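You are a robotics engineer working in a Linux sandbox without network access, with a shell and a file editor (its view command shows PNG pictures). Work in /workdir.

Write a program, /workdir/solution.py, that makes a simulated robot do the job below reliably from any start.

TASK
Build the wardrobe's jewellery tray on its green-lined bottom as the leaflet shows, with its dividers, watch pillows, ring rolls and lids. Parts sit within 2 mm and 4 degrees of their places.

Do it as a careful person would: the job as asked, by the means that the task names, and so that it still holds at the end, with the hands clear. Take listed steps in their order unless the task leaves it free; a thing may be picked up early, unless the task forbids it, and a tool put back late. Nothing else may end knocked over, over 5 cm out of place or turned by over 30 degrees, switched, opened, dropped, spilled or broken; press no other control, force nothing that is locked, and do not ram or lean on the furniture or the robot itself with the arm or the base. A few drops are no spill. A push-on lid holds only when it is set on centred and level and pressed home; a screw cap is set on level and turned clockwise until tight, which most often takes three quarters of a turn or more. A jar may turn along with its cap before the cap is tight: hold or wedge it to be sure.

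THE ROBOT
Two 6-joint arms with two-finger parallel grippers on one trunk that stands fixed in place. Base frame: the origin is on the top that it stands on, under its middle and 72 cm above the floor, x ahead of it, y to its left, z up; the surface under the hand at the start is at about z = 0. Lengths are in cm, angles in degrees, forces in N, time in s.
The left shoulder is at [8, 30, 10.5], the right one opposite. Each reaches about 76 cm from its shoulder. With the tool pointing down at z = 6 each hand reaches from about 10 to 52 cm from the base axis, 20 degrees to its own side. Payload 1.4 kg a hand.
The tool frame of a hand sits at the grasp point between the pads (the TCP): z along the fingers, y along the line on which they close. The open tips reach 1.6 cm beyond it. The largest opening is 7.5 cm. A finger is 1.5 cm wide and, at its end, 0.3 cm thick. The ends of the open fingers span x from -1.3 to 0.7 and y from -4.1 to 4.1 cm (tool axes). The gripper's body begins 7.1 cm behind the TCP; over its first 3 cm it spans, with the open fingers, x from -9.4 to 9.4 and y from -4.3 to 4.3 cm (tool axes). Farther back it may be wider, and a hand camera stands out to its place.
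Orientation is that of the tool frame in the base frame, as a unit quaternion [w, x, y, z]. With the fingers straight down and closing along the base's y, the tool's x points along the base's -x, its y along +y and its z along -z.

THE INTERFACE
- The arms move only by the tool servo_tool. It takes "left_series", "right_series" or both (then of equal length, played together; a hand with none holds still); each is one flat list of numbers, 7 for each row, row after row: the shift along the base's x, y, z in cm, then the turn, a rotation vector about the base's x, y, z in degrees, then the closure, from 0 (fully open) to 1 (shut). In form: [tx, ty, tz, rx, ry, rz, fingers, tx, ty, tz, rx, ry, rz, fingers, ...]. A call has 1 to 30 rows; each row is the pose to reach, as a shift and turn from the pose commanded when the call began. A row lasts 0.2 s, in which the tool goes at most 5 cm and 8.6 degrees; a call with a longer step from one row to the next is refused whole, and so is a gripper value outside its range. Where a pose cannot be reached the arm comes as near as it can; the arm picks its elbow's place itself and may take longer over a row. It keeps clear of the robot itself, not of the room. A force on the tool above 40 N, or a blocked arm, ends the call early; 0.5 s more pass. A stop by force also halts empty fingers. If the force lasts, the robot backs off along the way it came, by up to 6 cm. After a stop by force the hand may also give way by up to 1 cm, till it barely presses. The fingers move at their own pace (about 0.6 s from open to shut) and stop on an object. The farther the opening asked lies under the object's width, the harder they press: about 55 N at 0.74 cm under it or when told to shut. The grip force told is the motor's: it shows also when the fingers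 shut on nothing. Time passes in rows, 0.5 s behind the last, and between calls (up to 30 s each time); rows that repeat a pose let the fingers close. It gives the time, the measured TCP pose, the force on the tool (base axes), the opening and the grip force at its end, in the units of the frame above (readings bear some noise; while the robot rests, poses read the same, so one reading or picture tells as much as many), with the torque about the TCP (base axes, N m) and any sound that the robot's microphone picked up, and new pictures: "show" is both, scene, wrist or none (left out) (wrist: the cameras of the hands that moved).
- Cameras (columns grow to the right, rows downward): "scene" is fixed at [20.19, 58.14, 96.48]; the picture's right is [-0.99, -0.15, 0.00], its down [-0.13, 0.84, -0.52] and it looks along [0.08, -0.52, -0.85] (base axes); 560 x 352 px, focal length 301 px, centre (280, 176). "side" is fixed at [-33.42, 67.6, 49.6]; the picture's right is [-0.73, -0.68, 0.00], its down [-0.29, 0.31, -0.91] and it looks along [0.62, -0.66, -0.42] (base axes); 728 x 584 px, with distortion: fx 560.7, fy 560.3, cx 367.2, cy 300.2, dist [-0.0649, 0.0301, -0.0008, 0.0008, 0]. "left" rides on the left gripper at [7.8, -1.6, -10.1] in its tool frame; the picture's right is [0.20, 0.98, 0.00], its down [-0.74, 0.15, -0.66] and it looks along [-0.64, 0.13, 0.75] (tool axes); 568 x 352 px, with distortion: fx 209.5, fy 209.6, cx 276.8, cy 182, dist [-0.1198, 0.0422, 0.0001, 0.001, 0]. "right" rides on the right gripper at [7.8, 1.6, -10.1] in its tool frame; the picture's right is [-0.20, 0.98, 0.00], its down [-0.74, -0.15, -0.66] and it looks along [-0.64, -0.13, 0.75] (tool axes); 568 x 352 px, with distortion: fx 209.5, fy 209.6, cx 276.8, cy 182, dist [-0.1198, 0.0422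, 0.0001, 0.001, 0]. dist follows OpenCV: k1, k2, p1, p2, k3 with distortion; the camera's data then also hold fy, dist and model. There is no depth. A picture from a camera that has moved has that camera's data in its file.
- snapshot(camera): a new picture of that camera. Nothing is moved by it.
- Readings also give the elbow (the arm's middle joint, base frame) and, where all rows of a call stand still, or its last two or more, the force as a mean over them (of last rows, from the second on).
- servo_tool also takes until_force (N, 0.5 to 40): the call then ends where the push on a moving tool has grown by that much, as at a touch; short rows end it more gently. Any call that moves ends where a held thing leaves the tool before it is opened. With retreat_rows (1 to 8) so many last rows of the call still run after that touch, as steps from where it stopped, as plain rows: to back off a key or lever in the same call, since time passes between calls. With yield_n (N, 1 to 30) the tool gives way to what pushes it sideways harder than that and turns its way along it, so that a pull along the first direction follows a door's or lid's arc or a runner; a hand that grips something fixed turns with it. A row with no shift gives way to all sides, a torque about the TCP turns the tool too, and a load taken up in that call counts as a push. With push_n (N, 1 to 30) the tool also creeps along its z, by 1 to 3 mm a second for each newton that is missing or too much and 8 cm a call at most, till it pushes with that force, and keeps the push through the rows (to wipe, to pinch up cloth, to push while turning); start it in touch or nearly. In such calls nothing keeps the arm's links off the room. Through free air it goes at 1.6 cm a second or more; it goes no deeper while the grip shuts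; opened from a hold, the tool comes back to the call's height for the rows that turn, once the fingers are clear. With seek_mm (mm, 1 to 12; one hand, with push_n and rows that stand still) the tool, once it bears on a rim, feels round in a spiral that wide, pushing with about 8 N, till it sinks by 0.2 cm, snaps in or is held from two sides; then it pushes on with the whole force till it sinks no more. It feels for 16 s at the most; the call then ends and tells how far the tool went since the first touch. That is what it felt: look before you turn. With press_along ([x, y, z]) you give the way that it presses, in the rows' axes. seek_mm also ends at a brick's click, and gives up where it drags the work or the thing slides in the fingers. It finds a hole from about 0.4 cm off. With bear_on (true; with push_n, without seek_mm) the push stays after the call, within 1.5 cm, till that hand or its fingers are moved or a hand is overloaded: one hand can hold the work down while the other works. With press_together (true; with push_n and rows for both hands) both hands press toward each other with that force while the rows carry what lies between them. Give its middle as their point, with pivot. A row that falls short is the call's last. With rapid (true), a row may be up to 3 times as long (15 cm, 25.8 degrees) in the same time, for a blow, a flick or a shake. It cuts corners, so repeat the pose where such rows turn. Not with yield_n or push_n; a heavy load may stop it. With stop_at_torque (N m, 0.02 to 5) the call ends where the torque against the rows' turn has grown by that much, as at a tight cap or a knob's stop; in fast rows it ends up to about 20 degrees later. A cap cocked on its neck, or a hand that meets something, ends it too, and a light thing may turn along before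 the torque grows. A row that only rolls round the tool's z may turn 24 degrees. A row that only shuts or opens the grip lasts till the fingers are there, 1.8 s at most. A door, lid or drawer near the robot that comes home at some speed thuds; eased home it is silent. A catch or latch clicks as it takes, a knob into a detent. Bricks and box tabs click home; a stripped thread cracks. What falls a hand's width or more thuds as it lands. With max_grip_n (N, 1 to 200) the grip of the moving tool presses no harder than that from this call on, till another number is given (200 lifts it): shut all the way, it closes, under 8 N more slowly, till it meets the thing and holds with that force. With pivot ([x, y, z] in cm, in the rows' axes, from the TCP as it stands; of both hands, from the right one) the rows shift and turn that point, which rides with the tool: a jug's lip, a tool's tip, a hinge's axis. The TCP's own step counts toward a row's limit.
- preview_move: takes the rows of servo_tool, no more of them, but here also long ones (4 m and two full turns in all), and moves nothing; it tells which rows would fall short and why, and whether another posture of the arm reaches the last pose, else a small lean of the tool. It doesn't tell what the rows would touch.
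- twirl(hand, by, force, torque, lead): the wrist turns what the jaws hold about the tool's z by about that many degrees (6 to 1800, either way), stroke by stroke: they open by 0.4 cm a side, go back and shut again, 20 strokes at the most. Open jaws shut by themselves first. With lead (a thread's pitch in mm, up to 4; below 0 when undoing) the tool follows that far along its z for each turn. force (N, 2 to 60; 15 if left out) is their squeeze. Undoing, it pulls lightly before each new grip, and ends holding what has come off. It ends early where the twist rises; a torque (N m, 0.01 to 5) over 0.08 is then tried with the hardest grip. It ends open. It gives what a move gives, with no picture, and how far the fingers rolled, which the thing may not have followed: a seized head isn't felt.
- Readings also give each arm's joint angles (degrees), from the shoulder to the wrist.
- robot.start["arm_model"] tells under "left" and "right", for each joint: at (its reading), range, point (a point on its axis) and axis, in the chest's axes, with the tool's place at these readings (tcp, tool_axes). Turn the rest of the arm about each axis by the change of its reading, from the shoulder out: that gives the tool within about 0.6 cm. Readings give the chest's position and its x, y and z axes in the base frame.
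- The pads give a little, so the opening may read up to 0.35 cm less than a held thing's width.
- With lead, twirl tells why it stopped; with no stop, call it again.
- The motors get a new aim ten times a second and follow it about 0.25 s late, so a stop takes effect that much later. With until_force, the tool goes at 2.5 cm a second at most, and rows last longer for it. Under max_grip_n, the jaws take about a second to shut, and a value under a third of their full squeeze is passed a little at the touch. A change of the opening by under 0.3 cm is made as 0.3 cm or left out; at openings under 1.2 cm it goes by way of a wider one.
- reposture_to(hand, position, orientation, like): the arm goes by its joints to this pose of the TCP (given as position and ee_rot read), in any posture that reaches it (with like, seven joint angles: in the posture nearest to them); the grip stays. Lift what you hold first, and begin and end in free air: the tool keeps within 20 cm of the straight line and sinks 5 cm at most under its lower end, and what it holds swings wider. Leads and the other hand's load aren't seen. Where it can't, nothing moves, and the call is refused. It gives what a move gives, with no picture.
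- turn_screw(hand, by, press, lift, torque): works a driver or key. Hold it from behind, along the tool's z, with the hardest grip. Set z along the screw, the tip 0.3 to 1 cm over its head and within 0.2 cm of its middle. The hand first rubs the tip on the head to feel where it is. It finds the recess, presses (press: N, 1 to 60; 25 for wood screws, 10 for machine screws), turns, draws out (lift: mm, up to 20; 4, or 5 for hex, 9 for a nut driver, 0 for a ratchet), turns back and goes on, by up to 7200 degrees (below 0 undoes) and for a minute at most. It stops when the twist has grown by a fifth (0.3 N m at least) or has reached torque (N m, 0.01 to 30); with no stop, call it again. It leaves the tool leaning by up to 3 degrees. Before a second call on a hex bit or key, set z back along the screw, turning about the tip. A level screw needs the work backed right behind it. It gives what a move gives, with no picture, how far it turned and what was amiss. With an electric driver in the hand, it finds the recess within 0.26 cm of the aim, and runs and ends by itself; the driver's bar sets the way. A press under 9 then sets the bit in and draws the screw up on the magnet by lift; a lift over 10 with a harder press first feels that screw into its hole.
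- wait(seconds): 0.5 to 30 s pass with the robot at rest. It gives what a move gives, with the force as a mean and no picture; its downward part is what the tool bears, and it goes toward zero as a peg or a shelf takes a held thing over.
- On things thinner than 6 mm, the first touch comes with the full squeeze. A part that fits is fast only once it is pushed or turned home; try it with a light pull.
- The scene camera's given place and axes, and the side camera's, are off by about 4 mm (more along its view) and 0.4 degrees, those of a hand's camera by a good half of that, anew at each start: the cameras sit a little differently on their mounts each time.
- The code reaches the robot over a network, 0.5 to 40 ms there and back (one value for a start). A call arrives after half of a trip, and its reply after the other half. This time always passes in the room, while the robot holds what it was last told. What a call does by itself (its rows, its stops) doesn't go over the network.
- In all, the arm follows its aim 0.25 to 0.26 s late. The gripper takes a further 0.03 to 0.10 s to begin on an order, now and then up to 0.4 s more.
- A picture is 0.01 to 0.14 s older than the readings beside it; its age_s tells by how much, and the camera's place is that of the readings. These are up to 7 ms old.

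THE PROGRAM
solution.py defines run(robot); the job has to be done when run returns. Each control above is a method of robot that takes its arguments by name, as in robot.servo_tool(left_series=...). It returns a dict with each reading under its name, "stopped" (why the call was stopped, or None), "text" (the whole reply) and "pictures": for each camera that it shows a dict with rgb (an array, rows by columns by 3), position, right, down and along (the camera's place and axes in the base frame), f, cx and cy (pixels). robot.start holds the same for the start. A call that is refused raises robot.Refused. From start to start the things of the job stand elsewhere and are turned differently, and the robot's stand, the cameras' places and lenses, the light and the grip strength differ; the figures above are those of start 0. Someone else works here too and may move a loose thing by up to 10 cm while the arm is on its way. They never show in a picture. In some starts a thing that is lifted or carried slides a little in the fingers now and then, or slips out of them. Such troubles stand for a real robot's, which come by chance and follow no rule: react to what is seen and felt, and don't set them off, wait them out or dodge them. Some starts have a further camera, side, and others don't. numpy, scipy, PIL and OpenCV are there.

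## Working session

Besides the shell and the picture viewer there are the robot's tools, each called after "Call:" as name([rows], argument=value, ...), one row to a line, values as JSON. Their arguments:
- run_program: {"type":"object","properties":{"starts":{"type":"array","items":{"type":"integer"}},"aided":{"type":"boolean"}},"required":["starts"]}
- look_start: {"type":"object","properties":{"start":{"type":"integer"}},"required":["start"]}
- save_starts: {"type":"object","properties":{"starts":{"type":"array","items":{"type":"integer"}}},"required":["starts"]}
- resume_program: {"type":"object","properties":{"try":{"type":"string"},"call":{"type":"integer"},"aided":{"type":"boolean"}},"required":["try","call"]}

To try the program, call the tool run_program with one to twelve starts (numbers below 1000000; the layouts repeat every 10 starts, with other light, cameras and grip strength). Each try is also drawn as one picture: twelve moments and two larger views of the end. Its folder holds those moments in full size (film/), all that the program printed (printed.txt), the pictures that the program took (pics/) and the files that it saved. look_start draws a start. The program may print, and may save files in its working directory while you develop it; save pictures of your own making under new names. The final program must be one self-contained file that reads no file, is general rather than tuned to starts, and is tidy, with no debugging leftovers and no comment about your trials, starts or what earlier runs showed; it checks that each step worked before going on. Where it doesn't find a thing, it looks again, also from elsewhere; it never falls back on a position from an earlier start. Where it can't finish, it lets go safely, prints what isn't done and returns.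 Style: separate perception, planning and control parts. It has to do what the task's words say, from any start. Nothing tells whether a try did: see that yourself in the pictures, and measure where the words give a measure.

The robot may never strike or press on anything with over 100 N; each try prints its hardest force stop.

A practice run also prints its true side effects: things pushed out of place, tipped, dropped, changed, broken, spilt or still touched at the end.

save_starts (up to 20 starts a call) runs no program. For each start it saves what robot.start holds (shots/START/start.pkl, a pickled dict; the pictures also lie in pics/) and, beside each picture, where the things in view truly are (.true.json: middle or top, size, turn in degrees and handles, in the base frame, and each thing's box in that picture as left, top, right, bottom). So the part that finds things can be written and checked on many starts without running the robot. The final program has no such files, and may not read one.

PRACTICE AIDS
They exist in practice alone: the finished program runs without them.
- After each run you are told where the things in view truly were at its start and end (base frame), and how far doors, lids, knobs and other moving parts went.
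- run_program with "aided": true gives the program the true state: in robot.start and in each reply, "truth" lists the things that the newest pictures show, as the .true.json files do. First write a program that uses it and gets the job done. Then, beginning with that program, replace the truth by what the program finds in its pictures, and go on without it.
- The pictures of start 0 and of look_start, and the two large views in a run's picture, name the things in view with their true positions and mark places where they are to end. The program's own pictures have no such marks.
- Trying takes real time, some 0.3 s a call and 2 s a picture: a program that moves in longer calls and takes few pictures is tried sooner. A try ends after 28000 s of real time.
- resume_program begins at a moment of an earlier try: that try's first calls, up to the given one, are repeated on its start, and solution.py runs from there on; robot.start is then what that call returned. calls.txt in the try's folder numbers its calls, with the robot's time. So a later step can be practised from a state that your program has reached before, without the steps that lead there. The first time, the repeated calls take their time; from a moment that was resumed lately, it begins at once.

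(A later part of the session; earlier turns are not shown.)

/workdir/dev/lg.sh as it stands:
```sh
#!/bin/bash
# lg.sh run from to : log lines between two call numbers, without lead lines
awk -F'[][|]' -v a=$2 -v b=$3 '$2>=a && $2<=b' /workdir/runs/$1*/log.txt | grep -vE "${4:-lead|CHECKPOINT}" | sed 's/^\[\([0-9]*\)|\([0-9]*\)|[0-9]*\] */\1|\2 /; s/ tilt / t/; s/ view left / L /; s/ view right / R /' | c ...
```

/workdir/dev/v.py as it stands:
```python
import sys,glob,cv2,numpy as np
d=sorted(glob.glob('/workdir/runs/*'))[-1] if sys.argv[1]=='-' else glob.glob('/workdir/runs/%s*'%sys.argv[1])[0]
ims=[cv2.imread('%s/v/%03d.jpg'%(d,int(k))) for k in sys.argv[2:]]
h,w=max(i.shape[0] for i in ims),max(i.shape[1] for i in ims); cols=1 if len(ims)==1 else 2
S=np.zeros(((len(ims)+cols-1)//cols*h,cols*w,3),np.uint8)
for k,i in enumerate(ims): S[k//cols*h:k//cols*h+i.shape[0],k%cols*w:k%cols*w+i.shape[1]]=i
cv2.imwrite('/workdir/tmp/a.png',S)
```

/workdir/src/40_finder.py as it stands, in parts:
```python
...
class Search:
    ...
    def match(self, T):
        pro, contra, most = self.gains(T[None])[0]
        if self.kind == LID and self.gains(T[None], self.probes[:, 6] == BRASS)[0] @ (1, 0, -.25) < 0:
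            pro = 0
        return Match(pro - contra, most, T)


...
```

View /workdir/tmp/a.png

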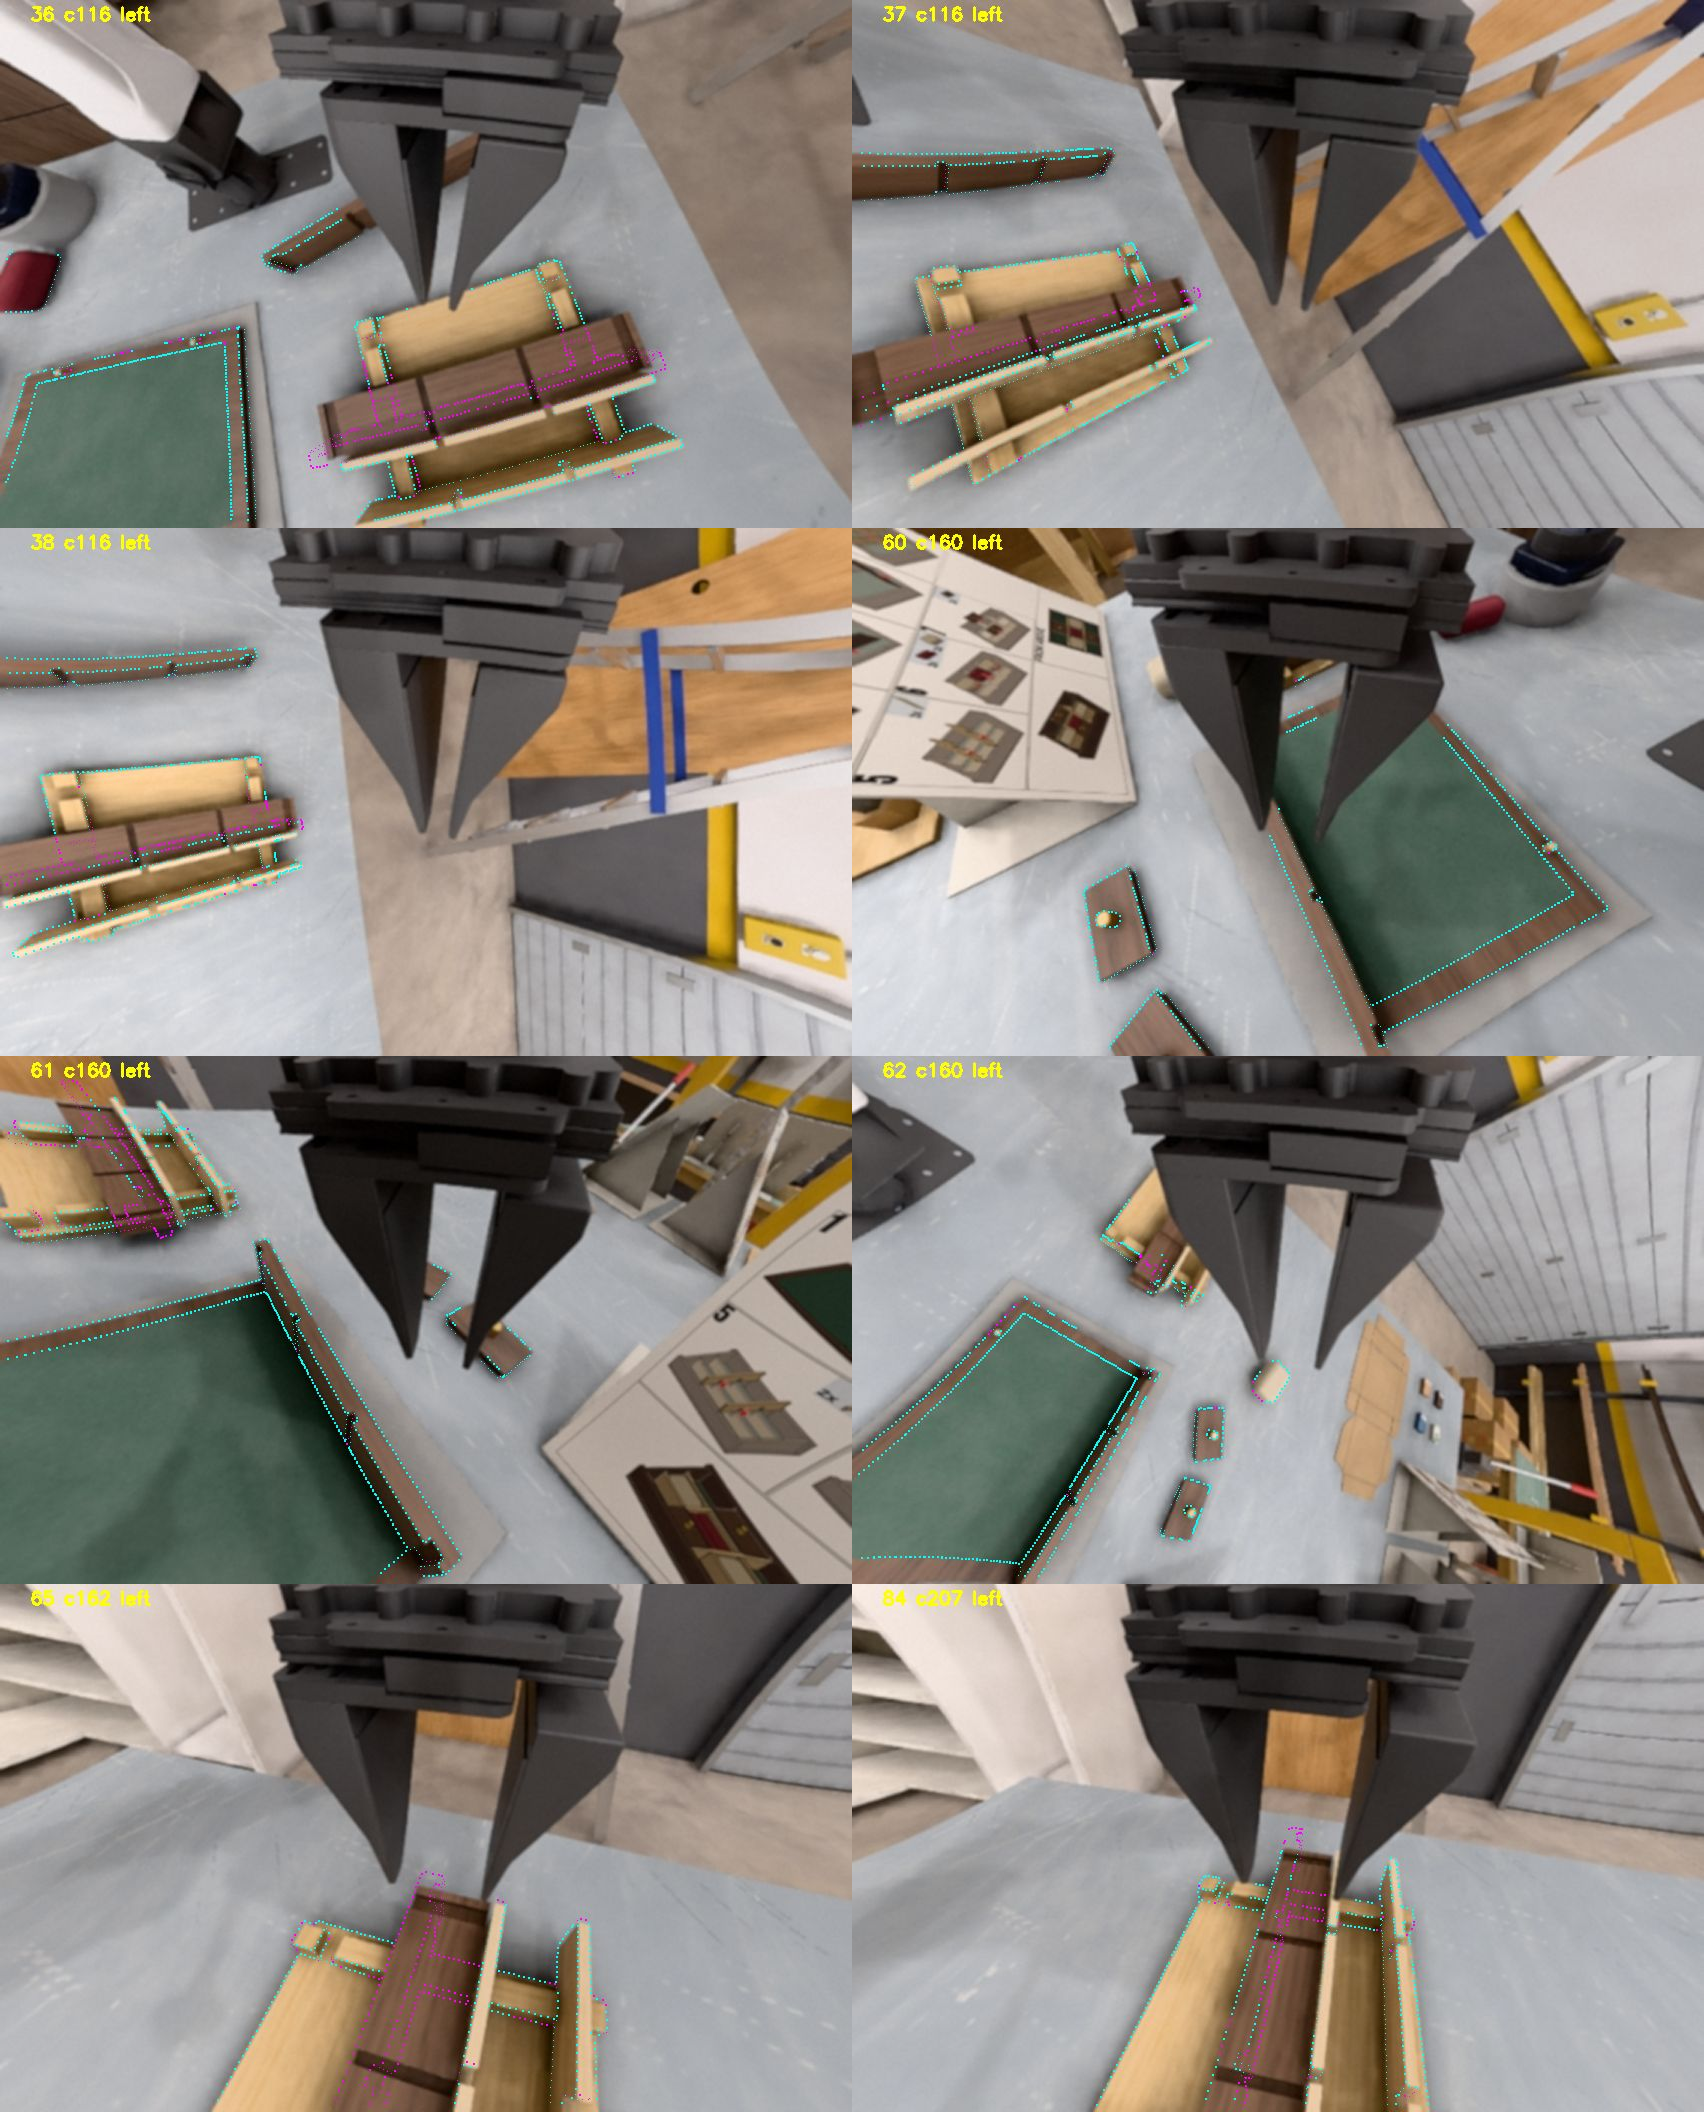

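```bash
cd /workdir && for r in runs/02[5-9]_* runs/03*; do [ -f $r/log.txt ] && grep -E "TAKE|left the tool|slipped out|FOUND|STAND|PASS" $r/log.txt | awk -v r=${r:5} '/TAKE/{t=$3" "$4" "$6" "$7" "$8; ph="take"} /STAND|PASS/{ph=$2} /REPLY.*left the tool/{s=$1" "$6; want=1} /slipped out/{s=$1" so"; want=1} /FOUND/{ if(want){ printf("%s %s [%s] %s -> ", r,s,ph,t); n=0; for(i=3;i<=NF;i++) if ($i ~ /~|LOST/) printf("%s ",$i); print ""; want=0 } }'; done; ls -d runs/02[5-9]_* runs/03* | wc -l
```

```text
025_start78 [581|228|1390] 11 [take] watch pillow 37.64 44.77 2.48 -> wpi(38,44,2.6)~ 
026_start71 [466|189|1082] 10 [take] lid right -41.46 1.34 fit -> 
031_start90 [66|31|178] 7 [take] long wall 26.91 34.93 3.17 -> 
031_start95 [357|142|905] 11 [take] ring roll 15.62 -3.63 1.60 -> 
031_start96 [496|192|1198] 6 [take] lid left 2.54 1.34 fit -> 
031_start99 [96|42|238] 10 [take] long wall 53.47 26.65 2.26 -> 
032_start100 [554|219|1359] 9 [take] lid right -45.83 1.36 fit -> 
032_start103 [60|28|167] 8 [take] long wall 55.77 9.09 2.28 -> lwa(54,9,0.6)~ 
032_start106 [35|17|101] 7 [take] long wall 13.24 54.97 3.19 -> lwa(19,55,4.7)~ lwa(4,63,0.6)~ 
032_start106 [562|218|1396] 7 [take] lid left 2.40 1.40 fit -> 
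033_start110 [81|35|211] 18 [take] watch pillow 55.14 30.96 1.94 -> rro(49,48,1.3)~ 
033_start112 [86|35|234] 8 [take] long wall 32.60 50.00 3.19 -> LOST:lwa(36,50,3.3) 
42
```

```bash
cd /workdir && cat src/50_planner.py; sed -n 60,126p src/20_arm_model.py
```

```text
# ======================================================================================
# Planning: clear postures and paths
# ======================================================================================

LIMIT_MARGIN = 2.5      # degrees kept from the joint limits
STRAY = np.array([12, 10, 12, 12, 6, 35])       # how far the joints stray on a detour
CRUISING_HEIGHT = 8     # above all things that may have come to lie on the table unseen


def parked(side):
    """Postures in which an arm is turned away from the other, the best first."""
    return RAISED + np.outer((60, 75, 45, 90), np.eye(6)[0]) * (-1 if side == 'left' else 1)


def along_way(stops):
    """Postures, at most two degrees apart, along a way through some stops."""
    return np.vstack([np.linspace(a, b, 2 + int(np.abs(b - a).max() / 2))[1:]
                      for a, b in zip(stops, stops[1:])])


class Planner:
    """Finds postures and paths that are clear, on the tracker's picture of the room."""

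    def __init__(self, tracker):
        self.tracker, self.rng = tracker, np.random.default_rng(0)

    def distance(self, points, skip=()):
        """How far points are from the nearest thing that no hand holds."""
        least = np.full(points.shape[:-1], 99.)
        low, high = points.reshape(-1, 3).min(0), points.reshape(-1, 3).max(0)
        for body in self.tracker.resting:
            if body not in skip:
                middle = body.middle
                if norm(middle - middle.clip(low, high)) < norm(body.shape.size) / 2 + 9:
                    least = np.minimum(least, body.shape.distance(apply(inv(body.pose), points)))
        return least

    def balls(self, side, q, opening, load=None):
        """Centres and radii of all that moves with an arm; load is the points of a held part."""
        hand = self.tracker.hands[side]
        points = finger_points(opening) if load is None else np.vstack([finger_points(opening), load])
        return np.concatenate([hand.balls_at(q), apply_each(hand.pose_at(q), points)], -2), \
            np.r_[BALL_RADII, np.zeros(len(points))]

    def load_of(self, side):
        body = self.tracker.held_by(side)
        return apply(body.value, body.shape.skin) if body else None

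    def partner_of(self, side):
        """The balls of the other arm, as it stands."""
        other = self.tracker.hands[other_side(side)]
        return np.c_[self.balls(other.side, other.joints, other.opening, self.load_of(other.side))]

    def gaps(self, side, q, opening, load=None, skip=(), partner=None):
        """For each posture: how far the arm is from things, how far its fingers and load are,
        how high all that is over the table, and how far it is from where the robot would stop
        it for meeting itself. Unless its balls are given, the other arm is taken as parked."""
        centres, radii = self.balls(side, q, opening, load)
        stand, hand, arm = np.searchsorted(LINK_BALLS[:, 0], (2, 6, 7))
        room = self.distance(centres[:, stand:], skip) - radii[stand:]
        own = norm(centres[:, hand:, None] - centres[:, None, :stand], axis=3) - radii[:stand] - 1
        foot = FOOT.distance(centres[:, hand:] - self.tracker.hands[side].chain.base)
        if partner is None:
            partner = np.c_[self.balls(other_side(side), parked(other_side(side))[0], FULL_OPENING)]
        fixed = np.vstack([MAST_BALLS, partner])
        others = (cdist(centres.reshape(-1, 3), fixed[:, :3]) - fixed[:, 3] - .5).min(1)
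        others = others.reshape(len(q), -1)
        others[:, hand:] = np.min([others[:, hand:], own.min(2), foot], 0)
        return np.c_[room[:, :arm - stand].min(1), room[:, arm - stand:].min(1),
                     (centres[..., Z] - radii)[:, stand:].min(1), (others - radii).min(1)]

    def present_gaps(self, side, q):
        return self.gaps(side, q, self.tracker.hands[side].opening, self.load_of(side), (),
                         self.partner_of(side))

    def reach(self, side, poses):
        """The joint readings for tool poses, and their margins from the limits."""
        hand = self.tracker.hands[side]
        q = hand.readings_for(np.asarray(poses))
        return q, hand.chain.margin(q)

    def first_reached(self, side, poses):
        """The first of some tool poses that an arm reaches, or else the last."""
        return poses[np.r_[self.reach(side, poses)[1][:-1] > LIMIT_MARGIN, True].argmax()]

    def highest(self, side, T, heights):
        """The tool pose raised by the first of these heights that the arm reaches."""
        return self.first_reached(side, [shift(z=height) @ T for height in (*heights, 0)])

    def ranked(self, side, poses, costs, least=LIMIT_MARGIN + .5):
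        """Of candidates with some tool poses each: (cost, index, postures) of those that the arm
        reaches, the most comfortable first."""
        if not len(poses):
            return []
        q, margin = self.reach(side, poses)
        margin = margin.min(1)
        costs = costs + 8 / np.maximum(margin, 1) + np.abs(q[:, 0, 4] - 90) / 60 \
            + np.maximum(0, np.abs(q[:, 0, 0]) - 90) / 8
        return [(costs[i], i, q[i]) for i in np.argsort(costs) if margin[i] > least]

    def detours(self, start, goal):
        """The straight way, and random ways round and above it, the shortest first."""
        ways = [np.array([start, goal])]
        for wildness in np.linspace(.1, 1, 260):
            shares = np.sort(self.rng.uniform(-.1, 1.1, self.rng.integers(1, 4)).clip(0, 1))
            stops = start + np.outer(shares, goal - start)
            stops += self.rng.uniform(0, 1) * (RAISED - stops) * (0, 1, 1, 1, 1, 0)
            stops += wildness * self.rng.normal(size=stops.shape) * STRAY
            ways.append(np.vstack([start, stops, goal]))
        return sorted(ways, key=lambda way: norm(np.diff(way.T).T * (1, 1, 1, .6, .6, .4), axis=1).sum())

    def varied(self, way):
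        """A way with some of its stops moved at random, and with more stops if it had few."""
        while len(way) < 6:
            longest = np.abs(np.diff(way, axis=0)).max(1).argmax()
            way = np.insert(way, longest + 1, way[longest:longest + 2].mean(0), 0)
        moved = np.r_[0, self.rng.random(len(way) - 2) < .5, 0]
        return way + np.outer(moved, self.rng.random() * self.rng.normal(size=6) * STRAY)

    def path(self, side, goal):
        """Postures from the present one to the goal: the shortest clear way of many tried. If
        none is clear, the best of them is varied until it is."""
        hand = self.tracker.hands[side]
        ways = self.detours(hand.joints, goal)
        ends = ways[0][[0, -1]]
        at_ends = self.present_gaps(side, ends)

        def lack(q):
            """By what share postures miss the gaps wanted, which grow away from the ends."""
            away = np.abs(q[:, None] - ends).max(2, keepdims=True)
            wanted = np.minimum((3, 3, CRUISING_HEIGHT, 2.5), (at_ends + away / 12).min(1) - .2)
            missing = ((wanted - self.present_gaps(side, q)) / np.maximum(wanted, .5)).max(1)
            return .8 * missing.max() + .2 * missing.clip(0).mean()

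        best, kept, least = [], ways[0], np.inf
        for trial in range(1500):
            way = ways[trial] if trial < len(ways) else self.varied(kept)
            if (hand.chain.margin(way[1:-1]) > LIMIT_MARGIN).all():
                q = along_way(way)
                if lack(q[::4]) + len(q) / 400 < least and (cost := lack(q) + len(q) / 400) < least:
                    best, kept, least = q, way, cost
            if least - len(best) / 400 < .04 + (trial > len(ways)) * trial / 2500:
                return best
        raise Trouble(f'there is no clear way for the {side} arm')

    def rest(self, side):
        """A posture in which an arm is out of the other's way."""
        q = parked(side)
        return q[np.argmax(np.minimum(self.gaps(side, q, FULL_OPENING).min(1), 4))]

    def viewpoint(self, side, target, radius, lowest, unlike=()):
        """A posture, with the fingers above a height, from which a hand's camera sees the
        surroundings of a point closely and steeply, and not from where it has before."""
        hand, lens = self.tracker.hands[side], self.tracker.lenses[side]
        azimuth = np.degrees(np.arctan2(*(target - hand.chain.base)[1::-1])).clip(-100, 100)
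        q = self.rng.uniform((-45 - azimuth, -45, 40, 55, 30, -112),
                             (45 - azimuth, 50, 135, 84, 150, 112), (5000, 6))
        tools = hand.pose_at(q)
        fine = (tools[:, Z, 3] > lowest) & (hand.chain.margin(q) > LIMIT_MARGIN) & (np.abs(q[:, 0]) < 95)
        q, cameras = q[fine], tools[fine] @ self.tracker.cameras[side].value
        points = target + radius * grid(*[np.linspace(-1, 1, 4)] * 2, (0,))
        rays = cameras[:, None, :3, 3] - points
        merit = (lens.shows(apply_each(inv(cameras), points)) * rays[..., Z] ** 2
                 / norm(rays, axis=2) ** 3).mean(1)
        for place in unlike:
            merit *= np.minimum(1, norm(cameras[:, :3, 3] - place, axis=1) / 20)
        q = q[np.argsort(-merit / (1 + np.abs(q - hand.joints).sum(1) / 2000))[:60]]
        return q[np.argmax(np.minimum(self.present_gaps(side, q).min(1), 4))]
        wrist over the base."""
        room = np.minimum(q - self.limits[:, 0], self.limits[:, 1] - q).min(-1)
        out = self.links(q * (0, 1, 1, 1, 1, 1))[4][..., X, 3] - self.base[X]
        return np.nan_to_num(np.min([room, (q[..., 2] - 28) / 2, 3 * (out - 9)], 0), nan=-90)

    def balls(self, q):
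        """Centres of the balls of LINK_BALLS, for one posture or many."""
        frames = np.stack(self.links(q), -3)[..., LINK_BALLS[:, 0].astype(int), :3, :]
        return (frames[..., :3] @ LINK_BALLS[:, 1:4, None])[..., 0] + frames[..., 3]


def row_of_balls(link, start, end, radius, count):
    return np.c_[np.full(count, link), np.linspace(start, end, count), np.full(count, radius)]


# Balls that enclose an arm behind its fingers: link, centre in that link's frame, radius.
LINK_BALLS = np.vstack([
    row_of_balls(0, (0, 0, 2.5), (1, 0, 9), 5.3, 3),
    row_of_balls(1, (0, 0, 4), (0, 0, 20), 4.2, 5),
    row_of_balls(2, (0, 0, 0), (-5, 0, 3), 5.5, 2),
    row_of_balls(2, (-6, 0, 7), (-6, 0, 21), 3.8, 5),
    row_of_balls(3, (0, 0, 0), (0, 0, 7), 5, 3),
    row_of_balls(4, (-6, 0, 0), (0, 0, 3), 4.6, 2),
    row_of_balls(6, (-6.5, -2.2, -10), (-6.5, 2.2, -10), 3.4, 2),
    row_of_balls(6, (-2.5, -2.2, -10), (-2.5, 2.2, -10), 3.4, 2),
    row_of_balls(6, (1.5, 0, -12), (5, 0, -12), 2.2, 2),
    row_of_balls(6, (8, 0, -11), (8, 0, -11), 3.4, 1),
])
BALL_RADII = LINK_BALLS[:, 4]
FOOT = box((-6, 7.5), 22.5, (-9, 5.7), UNKNOWN)      # the room kept free round an arm's base
MAST_BALLS = np.vstack([(0, 0, 2, 6), row_of_balls(0, (0, 0, 7), (-12, 0, 48), 4, 10)[:, 1:]])

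# Cuts through a finger in the tool frame: z, least x, greatest x, thickness.
FINGER_CUTS = ((1.55, -.8, .6, .22), (-2, -3.3, .9, .6), (-5.5, -5, 1.2, 2.4),
               (-7.3, -5.5, 1.2, 2.4))
FINGERTIP = FINGER_CUTS[0][0]
FULL_OPENING = 7.5
RAISED = np.array([0, -22, 98, 72, 90, 0.])     # a posture with the hand high and drawn in


def finger_points(opening):
    """Points on the outline of both fingers, in the tool frame."""
    points = []
    for a, b in zip(FINGER_CUTS, FINGER_CUTS[1:-1]):
        for z, low, high, thickness in np.linspace(a, b, 4, endpoint=False):
            outer = opening / 2 + thickness
            across = np.linspace(low, high, 2 + int((high - low) / .8))
            points.append(grid(across, (-outer, outer), (z,)))
    return np.vstack(points)


def gripper_shape(side, opening, grow=.25):
    """What the gripper hides from a camera, drawn slightly too large."""
    mirror = 1 if side == 'left' else -1
    solids = [Solid([(x, sign * (opening / 2 + y), z + grow) for z, low, high, thickness in cuts
                     for x in (low - grow, high + grow) for y in (-.6 * grow, thickness + grow)],
                    UNKNOWN)
              for sign in (-1, 1) for cuts in zip(FINGER_CUTS, FINGER_CUTS[1:])]
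    rack = mirror * (opening / 2 + np.array([-3.8, 2]))
    solids.append(Solid(grid((-1.5, .7), rack, (-8, -6.1)), UNKNOWN))
    solids.append(Solid(grid((-9, .1), (-5.8 * mirror, 5.4 * mirror), (-14, -6.9)), UNKNOWN))
    return Shape(solids)


def read_pose(reply, side):
    w, x, y, z = reply[side + '_ee_rot']
    return pose(reply[side + '_position'], Rotation.from_quat((x, y, z, w)).as_matrix())
```

```bash
cd /workdir && dev/lg.sh 033_start110 600 720 'CHECKPOINT|sift' 190 | head -90
```

```text
600|240 lead 59 T dq -0.06 -0.46 -0.48 0.29 -0.08 -0.01 q 63 21 95 61 80 84 F 1 -1 1 w 4.98
601|241 L wpi H 26/0.87,16/0.82 moved 0.01 0.1 T(0.2 0.3 0.0 t1) | rro0.2
601|241 lower 0 1.54 ok
601|241 RELEASE watch pillow 0.09 -0.13 1.52 -0.47 -0.06 0.20
602|241 lead 4 T dq 0.04 0.13 -0.16 0.16 -0.05 0.01 q 62 21 95 61 80 84 F -1 2 -1 w 4.98
604|241 lead 7  dq 0.23 0.22 0.44 -0.33 -0.05 0.06 q 62 20 88 70 80 83 F -1 2 -1 w 5.97
604|241 PRESS watch pillow
606|242 L bbo  67/0.85,22/0.87 moved 0.01 0.2 T(0.2 0.2 -0.0 t0) |
607|242 lead 11  dq -0.11 -0.07 -0.19 0.19 -0.07 0.17 q 67 19 88 69 90 89 F 0 0 0 w 0.00
608|243 L bbo  78/0.78,20/0.64 moved 0.01 0.0 T(0.2 0.2 -0.0 t0) |
609|243 lead 18 T dq 0.02 -1.10 -1.35 1.45 0.07 -0.02 q 67 19 95 61 90 89 F 1 -2 7 w 0.00
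609|243 press 4.72
610|244 L bbo  83/0.60,31/0.30 112/0.76,67/0.80 moved 0.53 0.1 T(-0.3 -0.0 -0.0 t0) | swa0.2 sdi0.1 wpi0.4
611|244 lead 7  dq 0.35 0.35 0.60 -0.44 -0.03 0.14 q 67 20 89 69 90 88 F -2 3 -3 w 0.00
611|244 PLACED lwa 0.07 ok; lwa 0.08 ok; swa 0.07 ok; swa 0.03 ok; ldi 0.06 ok; ldi 0.08 ok; sdi 0.05 ok; sdi 0.06 ok; rro 0.12 ok; rro 0.01 ok; wpi 0.01 ok; wpi 0.03 ok;
612|245 TAKE lid right 42.56 -24.27 1.42 fit t0 at 0.00 0.00 2.75
616|246 R lli  85/0.91,24/0.92 moved 0.17 0.2 T(0.1 0.4 -0.1 t0) | swa0.4 sdi0.4
617|246 lead 15  dq 0.13 -0.30 0.12 -0.17 0.02 0.01 q -16 25 90 63 90 69 F -1 -1 0 w 3.61
618|247 R lli  71/0.90,25/0.91 moved 0.01 0.1 T(0.1 0.4 -0.1 t0) | sdi0.3
619|247 lead 11  dq 0.06 -0.24 0.27 -0.20 -0.05 0.13 q -16 26 94 58 90 69 F 0 0 -1 w 3.61
620|248 R lli  93/0.80,52/0.77 moved 0.02 0.1 T(0.0 0.4 -0.1 t0) | sdi0.5
621|248 gripped 1.14
622|248 lead 10  dq -0.08 1.14 0.32 -0.13 0.18 -0.21 q -16 25 81 73 90 69 F -1 0 -2 w 1.14
623|249 R lli H 78/0.78,37/0.69 moved 0.13 0.2 T(-0.0 0.4 -0.1 t1) | sdi0.5 bbo0.6
625|250 R lli H 55/0.73,32/0.73 moved 0.01 0.1 T(-0.3 0.3 0.0 t0) |
626|250 lead 12  dq 0.16 0.39 0.05 -0.25 0.39 0.20 q -45 16 93 69 91 -26 F 0 0 -1 w 1.14
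627|251 R lli H 57/0.62,33/0.60 56/0.76,32/0.63 moved 0.57 1.1 T(-0.1 0.3 -0.5 t1) | rro0.5 lho0.6
628|251 lead 9  dq 0.02 0.22 0.16 -0.13 0.02 -0.19 q -46 16 95 67 90 -26 F 0 0 0 w 1.14
629|252 R lli H 56/0.75,32/0.61 moved 0.09 0.5 T(-0.0 0.3 -0.6 t1) | rro0.4
631|252 lead 56 T dq -0.13 -1.46 -0.82 1.39 0.21 -0.06 q -46 14 100 62 90 -26 F 2 1 6 w 1.14
632|253 R lli H 46/0.67,36/0.74 62/0.80,38/0.69 moved 0.72 3.3 T(0.2 0.4 -1.2 t0) | rro0.4 lho0.6
632|253 lower 0 1.40 AGAIN
633|253 lead 11  dq -0.06 0.11 0.58 -0.14 0.13 0.12 q -46 13 100 62 88 -26 F 0 -1 -1 w 1.14
634|254 R lli H 58/0.74,35/0.65 moved 0.05 0.6 T(0.3 0.4 -1.2 t2) | rro0.6
635|254 lead 9  dq 0.01 -0.01 -0.06 -0.07 -0.00 -0.19 q -46 12 99 61 88 -27 F 0 0 -2 w 1.14
636|255 R lli H 59/0.65,35/0.62 57/0.69,33/0.61 56/0.72,32/0.60 moved 0.03 0.6 T(0.3 0.4 -1.2 t3) | rro0.5
638|255 lead 56 T dq -0.12 -1.76 -1.36 1.87 0.21 0.30 q -46 11 104 57 88 -26 F 0 1 6 w 1.14
639|256 R lli H 49/0.76,25/0.61 moved 0.05 0.2 T(0.4 0.5 -1.0 t12) | rro0.6 wpi0.5 lho0.6
639|256 lower 1 1.02 AGAIN
640|256 lead 12  dq 0.06 -0.41 0.17 -0.05 0.12 0.22 q -46 12 100 61 88 -26 F 0 -1 -2 w 1.14
641|257 R lli H 58/0.70,34/0.57 moved 0.03 0.2 T(0.3 0.5 -1.1 t11) | rro0.6
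642|257 lead 9  dq -0.02 0.02 -0.30 0.02 -0.12 0.03 q -46 12 99 61 88 -27 F 0 -1 0 w 1.14
643|258 R lli H 58/0.75,34/0.62 moved 0.02 0.2 T(0.3 0.5 -1.0 t11) | rro0.5
645|258 lead 56 T dq -0.38 -1.21 -0.83 1.20 -0.06 -0.13 q -46 12 104 57 88 -26 F -1 -1 5 w 1.14
646|259 R lli H 51/0.49,39/0.50 47/0.51,39/0.50 47/0.75,23/0.55 moved 1.11 4.0 T(0.8 0.6 -2.0 t19) | rro0.4 wpi0.5
646|259 lower 2 1.65 AGAIN
647|259 lead 11  dq 0.04 0.14 0.18 0.21 0.04 -0.04 q -47 10 104 56 86 -27 F -1 -1 -2 w 1.14
648|260 R lli H 56/0.50,32/0.28 59/0.57,33/0.37 55/0.59,33/0.44 moved 0.07 0.2 T(0.8 0.6 -1.9 t21) | rro0.5 wpi0.5
649|260 lead 9  dq -0.04 0.05 0.05 0.02 -0.29 -0.05 q -47 10 104 56 86 -27 F 2 1 1 w 1.14
650|261 R lli H 56/0.42,32/0.21 58/0.54,33/0.35 54/0.55,33/0.39 moved 0.31 0.1 T(1.0 0.7 -1.6 t22) | rro0.5 wpi0.5
652|261 lead 56 T dq -0.23 -1.68 -1.20 2.11 0.40 0.21 q -46 9 107 52 86 -26 F 0 1 6 w 1.14
653|262 R lli H 52/0.61,37/0.62 56/0.68,38/0.66 52/0.74,38/0.73 moved 0.09 0.8 T(0.9 0.7 -1.6 t25) | lwa0.3 rro0.4
653|262 lower 3 0.93 AGAIN
654|262 lead 12  dq 0.05 -0.12 0.18 0.09 -0.11 0.41 q -47 11 103 57 86 -26 F 2 1 -1 w 1.14
655|263 R lli H 56/0.51,33/0.34 59/0.50,33/0.34 59/0.50,33/0.35 moved 0.06 0.0 T(0.9 0.6 -1.7 t23) | wpi0.6
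656|263 lead 9  dq 0.01 0.07 -0.20 0.45 -0.34 0.00 q -47 11 102 57 86 -27 F 1 -1 -2 w 1.14
657|264 R lli H 57/0.51,33/0.28 59/0.57,33/0.33 55/0.59,33/0.38 moved 0.04 0.0 T(1.0 0.7 -1.6 t23) | rro0.6 wpi0.6
659|264 lead 56 T dq -0.28 -1.87 -1.10 1.79 0.45 -0.08 q -46 10 107 53 87 -26 F -2 -1 7 w 1.14
660|265 R lli H 50/0.60,37/0.64 56/0.66,38/0.67 60/0.69,34/0.65 moved 0.03 0.0 T(0.9 0.8 -1.7 t25) | lwa0.3 rro0.4
660|265 lower 4 0.99 AGAIN
660|265 TROUBLE the lid does not go in
660|265 RECOVER
664|265 lead 10  dq -0.30 0.24 0.62 -1.03 0.46 -0.15 q -46 10 95 66 87 -26 F 0 1 -3 w 1.14
675|270 FOUND lli(41,-46,1.4) lli(17,-49,23.5) bbo(25,-2,1.2) lho(29,35,1.1) sho(27,-31,1.1) lle(61,-25,11.8)
677|271 R lli H 59/0.08,33/0.02 66/0.39,33/0.39 74/0.61,32/0.30 moved 1.59 0.7 T(0.4 0.4 -0.5 t24) |
678|271 lead 11  dq -0.02 -0.15 -0.60 -0.18 0.33 -0.28 q -47 9 101 60 87 -28 F 1 1 2 w 1.14
679|272 R lli H 38/0.32,33/0.27 41/0.47,34/0.41 45/0.52,34/0.42 moved 0.23 0.3 T(0.5 0.5 -0.5 t24) |
680|272 lead 9  dq -0.15 -0.46 -0.32 -0.07 0.35 -0.05 q -47 10 100 60 87 -27 F 1 0 1 w 1.14
681|273 R lli H 58/0.55,34/0.42 59/0.54,35/0.40 58/0.54,35/0.40 moved 0.14 0.1 T(0.6 0.5 -0.6 t23) | wpi0.6
683|273 lead 56 T dq 0.23 -2.19 -1.65 0.88 0.49 0.64 q -47 9 104 55 87 -26 F -1 -2 12 w 1.14
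684|274 R lli H 60/0.21,35/0.19 65/0.16,36/0.08 76/0.12,34/0.11 moved 0.00 0.0 T(0.5 0.4 -0.6 t5) | lwa0.3 rro0.4
684|274 TROUBLE the lid has shifted in the fingers
684|274 RECOVER
687|274 lead 10  dq -0.08 0.36 1.45 -0.96 -0.05 0.10 q -47 10 93 69 87 -26 F 0 0 -1 w 1.14
697|279 FOUND lli(41,-46,1.4) lli(17,-50,22.1) bbo(25,-2,1.2) lho(29,35,1.1) sho(27,-31,1.1) lle(61,-25,11.8)
697|279 ASIDE lid
697|279 STAND 18.00 -55.75 0.00 -89.13
699|280 R lli H 81/0.24,39/0.29 78/0.13,37/0.03 80/0.26,38/0.32 moved 0.00 0.0 T(0.4 0.1 -0.6 t2) |
699|280 TROUBLE the lid has shifted in the fingers
699|280 RECOVER
702|280 lead 10  dq 0.03 0.12 1.25 -0.84 -0.15 0.13 q 66 5 95 71 85 -23 F 0 0 -2 w 1.14
713|285 FOUND lli(41,-46,1.4) lli(17,-50,22.3) bbo(25,-2,1.2) lho(29,35,1.1) sho(27,-31,1.1) lle(61,-25,11.8)
713|285 ASIDE lid
713|285 STAND 19.16 -54.49 0.00 -92.61
715|286 R lli H 77/0.11,37/0.02 78/0.10,37/0.01 78/0.10,37/0.05 moved 0.00 0.0 T(0.3 0.2 -0.5 t2) |
715|286 TROUBLE the lid has shifted in the fingers
715|286 RECOVER
718|286 lead 10  dq -0.02 0.62 0.85 -0.59 -0.13 0.11 q 63 3 97 72 84 -29 F 0 0 -2 w 1.14
```

```bash
cd /workdir && python dev/v.py 033_start110 249 250 251 253 256 259
```

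```text
(no output)
```

View /workdir/tmp/a.png

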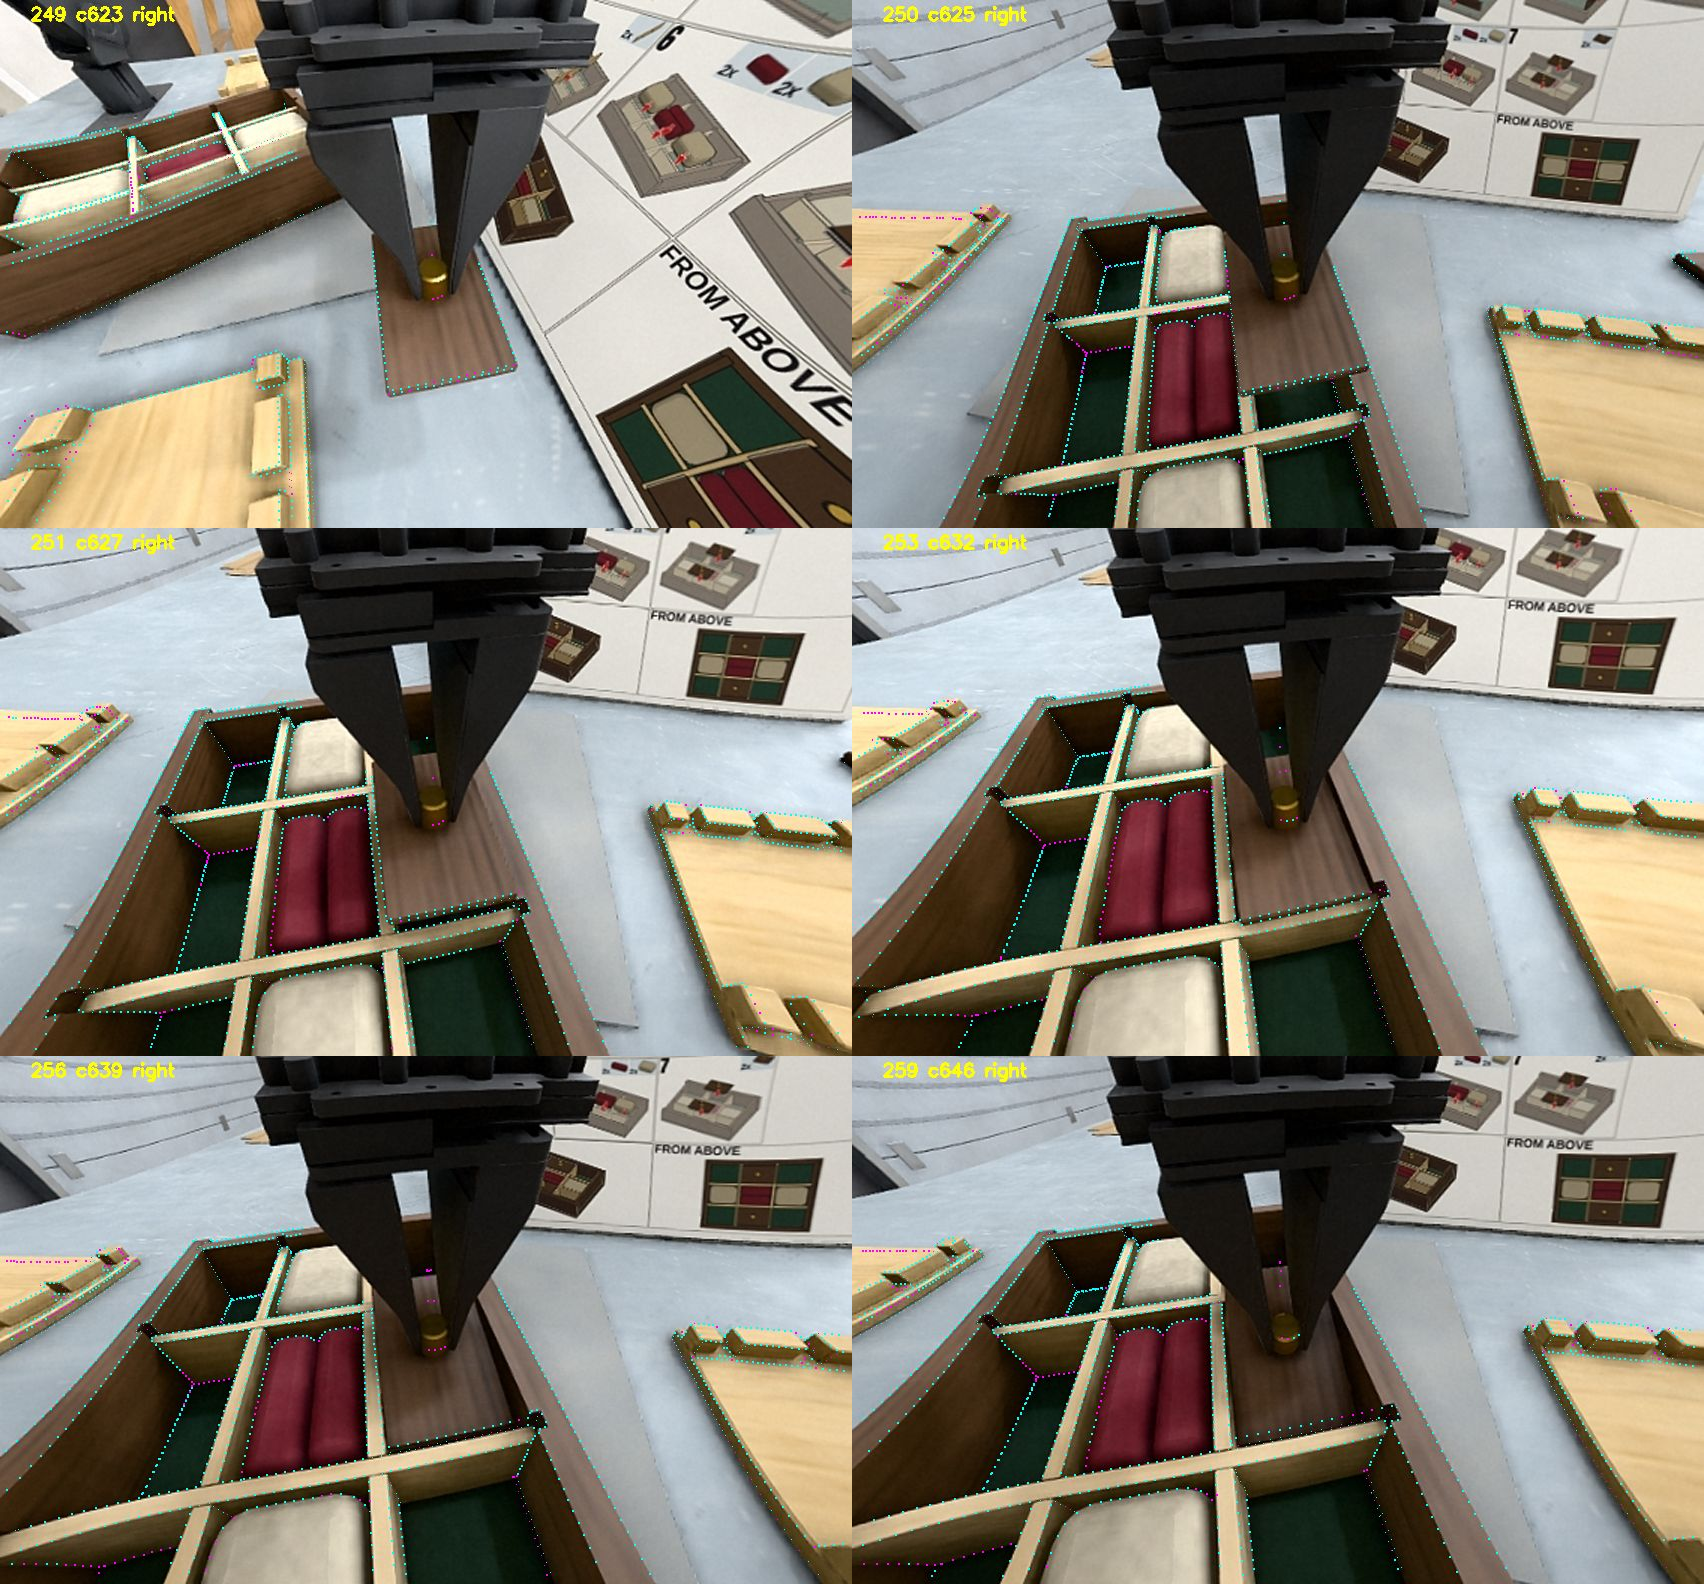

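```bash
cd /workdir && cat > dev/slips.py <<'E'
import re,glob,sys,numpy as np
pat=re.compile(r'^\[(\d+)\|(\d+)\|\d+\]\s+view (\w+) (\w+) H (.*?) moved ([\d.]+) ([\d.]+) T\((\S+) (\S+) (\S+) tilt (\S+)\)')
n=0; tot={}
for r in sorted(sum((glob.glob('/workdir/runs/%s*/log.txt'%a) for a in sys.argv[1:]),[])):
    prev=None; ctx=''
    L=open(r).read().split('\n')
    for i,l in enumerate(L):
        if 'TAKE' in l: prev=None
        if ' lead ' in l: ctx='T' if ' T ' in l else ''
        m=pat.match(l)
        if not m: continue
        T=np.array([float(m[k]) for k in (8,9,10)]); lv=m[5].split()
        t=tot.setdefault(m[4],[0,0,0]); t[0]+=1; t[1]+=len(lv)>1
        if len(lv)>1 and (float(m[6])>.15 or float(m[7])>2.5):
            t[2]+=1
            print(r[14:26],m[1],m[2],m[4],ctx,*lv,'mv',m[6],m[7],'dT',None if prev is None else (T-prev).round(1),'tilt',m[11])
        prev=T
print(tot)
E
python dev/slips.py 029 03 | grep -v "033_start110 6[4-9]\|033_start110 7" | cut -c1-170
```

```text
031_start90/ 413 163 wpi  35/0.63,25/0.66 26/0.88,16/0.90 mv 0.33 1.0 dT [ 0.1  0.3 -0.1] tilt 3
031_start91/ 206 84 ldi  62/0.50,4/0.44 62/0.80,4/0.43 mv 0.29 4.0 dT [ 0.   0.1 -0.5] tilt 5
031_start91/ 361 144 wpi  33/0.67,24/0.70 34/0.91,25/0.90 mv 0.41 0.7 dT [0.2 0.  0.2] tilt 4
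031_start91/ 413 164 wpi  48/0.42,24/0.22 50/0.77,26/0.62 mv 0.25 1.1 dT [-0.1  0.  -0.1] tilt 2
031_start94/ 186 79 ldi  57/0.70,10/0.41 57/0.91,10/0.72 mv 0.22 2.5 dT [ 0.   0.  -0.4] tilt 1
031_start94/ 354 145 rro  22/0.59,9/0.71 22/0.59,9/0.70 21/0.78,10/0.69 mv 0.04 2.8 dT [0.  0.1 0.1] tilt 0
031_start95/ 109 47 swa  45/0.60,11/0.46 48/0.73,13/0.82 mv 0.43 2.4 dT [ 0.1  0.  -0. ] tilt 2
031_start96/ 36 18 lwa  51/0.69,15/0.57 52/0.71,16/0.62 mv 0.17 0.1 dT [-0.2  0.   0. ] tilt 2
031_start96/ 144 59 lwa T 59/0.58,19/0.48 62/0.93,21/0.95 mv 0.25 2.2 dT [-0.1 -0.   0. ] tilt 1
031_start98/ 60 29 lwa  80/0.06,4/0.25 81/0.68,4/0.78 81/0.67,4/0.80 mv 0.77 0.7 dT None tilt 8
031_start99/ 262 106 ldi  28/0.30,9/0.46 28/0.28,9/0.38 31/0.66,9/0.89 mv 1.95 3.8 dT None tilt 4
031_start99/ 275 112 ldi T 47/0.62,0/0.49 47/0.80,0/0.00 mv 0.25 1.3 dT [0.  0.1 0.8] tilt 10
031_start99/ 318 129 ldi  54/0.56,9/0.20 55/0.65,8/0.30 48/0.73,2/0.06 mv 1.36 5.7 dT None tilt 10
031_start99/ 379 154 sdi  58/0.57,4/0.49 55/0.84,4/0.91 mv 0.17 3.7 dT [ 0.   0.1 -0. ] tilt 1
032_start100 35 19 lwa  53/0.64,16/0.54 56/0.78,17/0.90 mv 0.44 2.7 dT [0.  0.1 0.1] tilt 1
032_start100 140 62 lwa  62/0.10,0/0.00 64/0.08,0/0.00 44/0.49,1/0.14 mv 1.73 6.8 dT None tilt 89
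032_start100 144 63 lwa  45/0.60,0/0.00 51/0.83,0/0.00 mv 0.39 2.0 dT [1.6 0.5 0.4] tilt 50
032_start100 159 68 lwa  75/0.47,21/0.03 68/0.82,19/0.84 mv 0.77 0.4 dT [-0.9 -0.2  0.1] tilt 1
032_start101 51 24 lwa  65/0.09,14/0.28 65/0.09,15/0.28 74/0.78,17/0.75 mv 0.38 0.4 dT None tilt 1
032_start106 144 58 lwa  111/0.47,4/0.13 110/0.54,9/0.63 mv 0.20 0.2 dT [-0.1  0.2  0.1] tilt 61
032_start106 146 59 lwa  106/0.48,9/0.05 109/0.55,10/0.72 mv 0.48 0.1 dT [-0.4 -0.1  0. ] tilt 61
032_start106 513 199 wpi T 33/0.59,11/0.70 27/0.90,5/0.91 mv 0.36 0.5 dT [-0.1  0.  -0.2] tilt 5
032_start107 360 148 rro T 14/0.61,4/0.97 15/0.64,5/0.98 12/0.98,4/0.98 mv 0.47 2.3 dT [ 0.4  0.1 -0.3] tilt 0
032_start108 67 32 lwa  82/0.25,5/0.42 82/0.69,5/0.98 84/0.67,5/0.81 mv 0.80 1.0 dT None tilt 8
032_start108 85 39 lwa  71/0.14,22/0.10 70/0.13,23/0.13 67/0.51,20/0.72 mv 1.40 0.2 dT None tilt 3
032_start108 407 160 wpi T 20/0.54,3/0.46 30/0.65,13/0.69 33/0.65,18/0.65 mv 0.50 2.1 dT [0.  0.5 0.2] tilt 0
033_start110 464 186 rro  29/0.48,19/0.58 29/0.99,18/0.98 mv 0.38 2.4 dT [ 0.1 -0.2  0.3] tilt 90
033_start110 557 223 wpi  44/0.69,16/0.73 44/0.91,16/0.90 mv 0.37 2.3 dT [0.  0.1 0. ] tilt 3
033_start110 627 251 lli  57/0.62,33/0.60 56/0.76,32/0.63 mv 0.57 1.1 dT [ 0.2  0.  -0.5] tilt 1
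033_start110 632 253 lli T 46/0.67,36/0.74 62/0.80,38/0.69 mv 0.72 3.3 dT [ 0.2  0.1 -0.6] tilt 0
033_start114 345 143 rro T 33/0.53,3/0.30 35/0.68,5/0.81 30/0.79,5/0.82 mv 0.17 4.0 dT [0.  0.  0.1] tilt 6
033_start119 282 115 sdi  33/0.43,8/0.58 34/0.84,9/0.78 mv 0.79 1.4 dT None tilt 0
{'rro': [374, 54, 4], 'wpi': [309, 13, 6], 'lwa': [678, 52, 12], 'swa': [380, 24, 1], 'ldi': [376, 18, 5], 'sdi': [354, 3, 2], 'lli': [296, 51, 6]}
```

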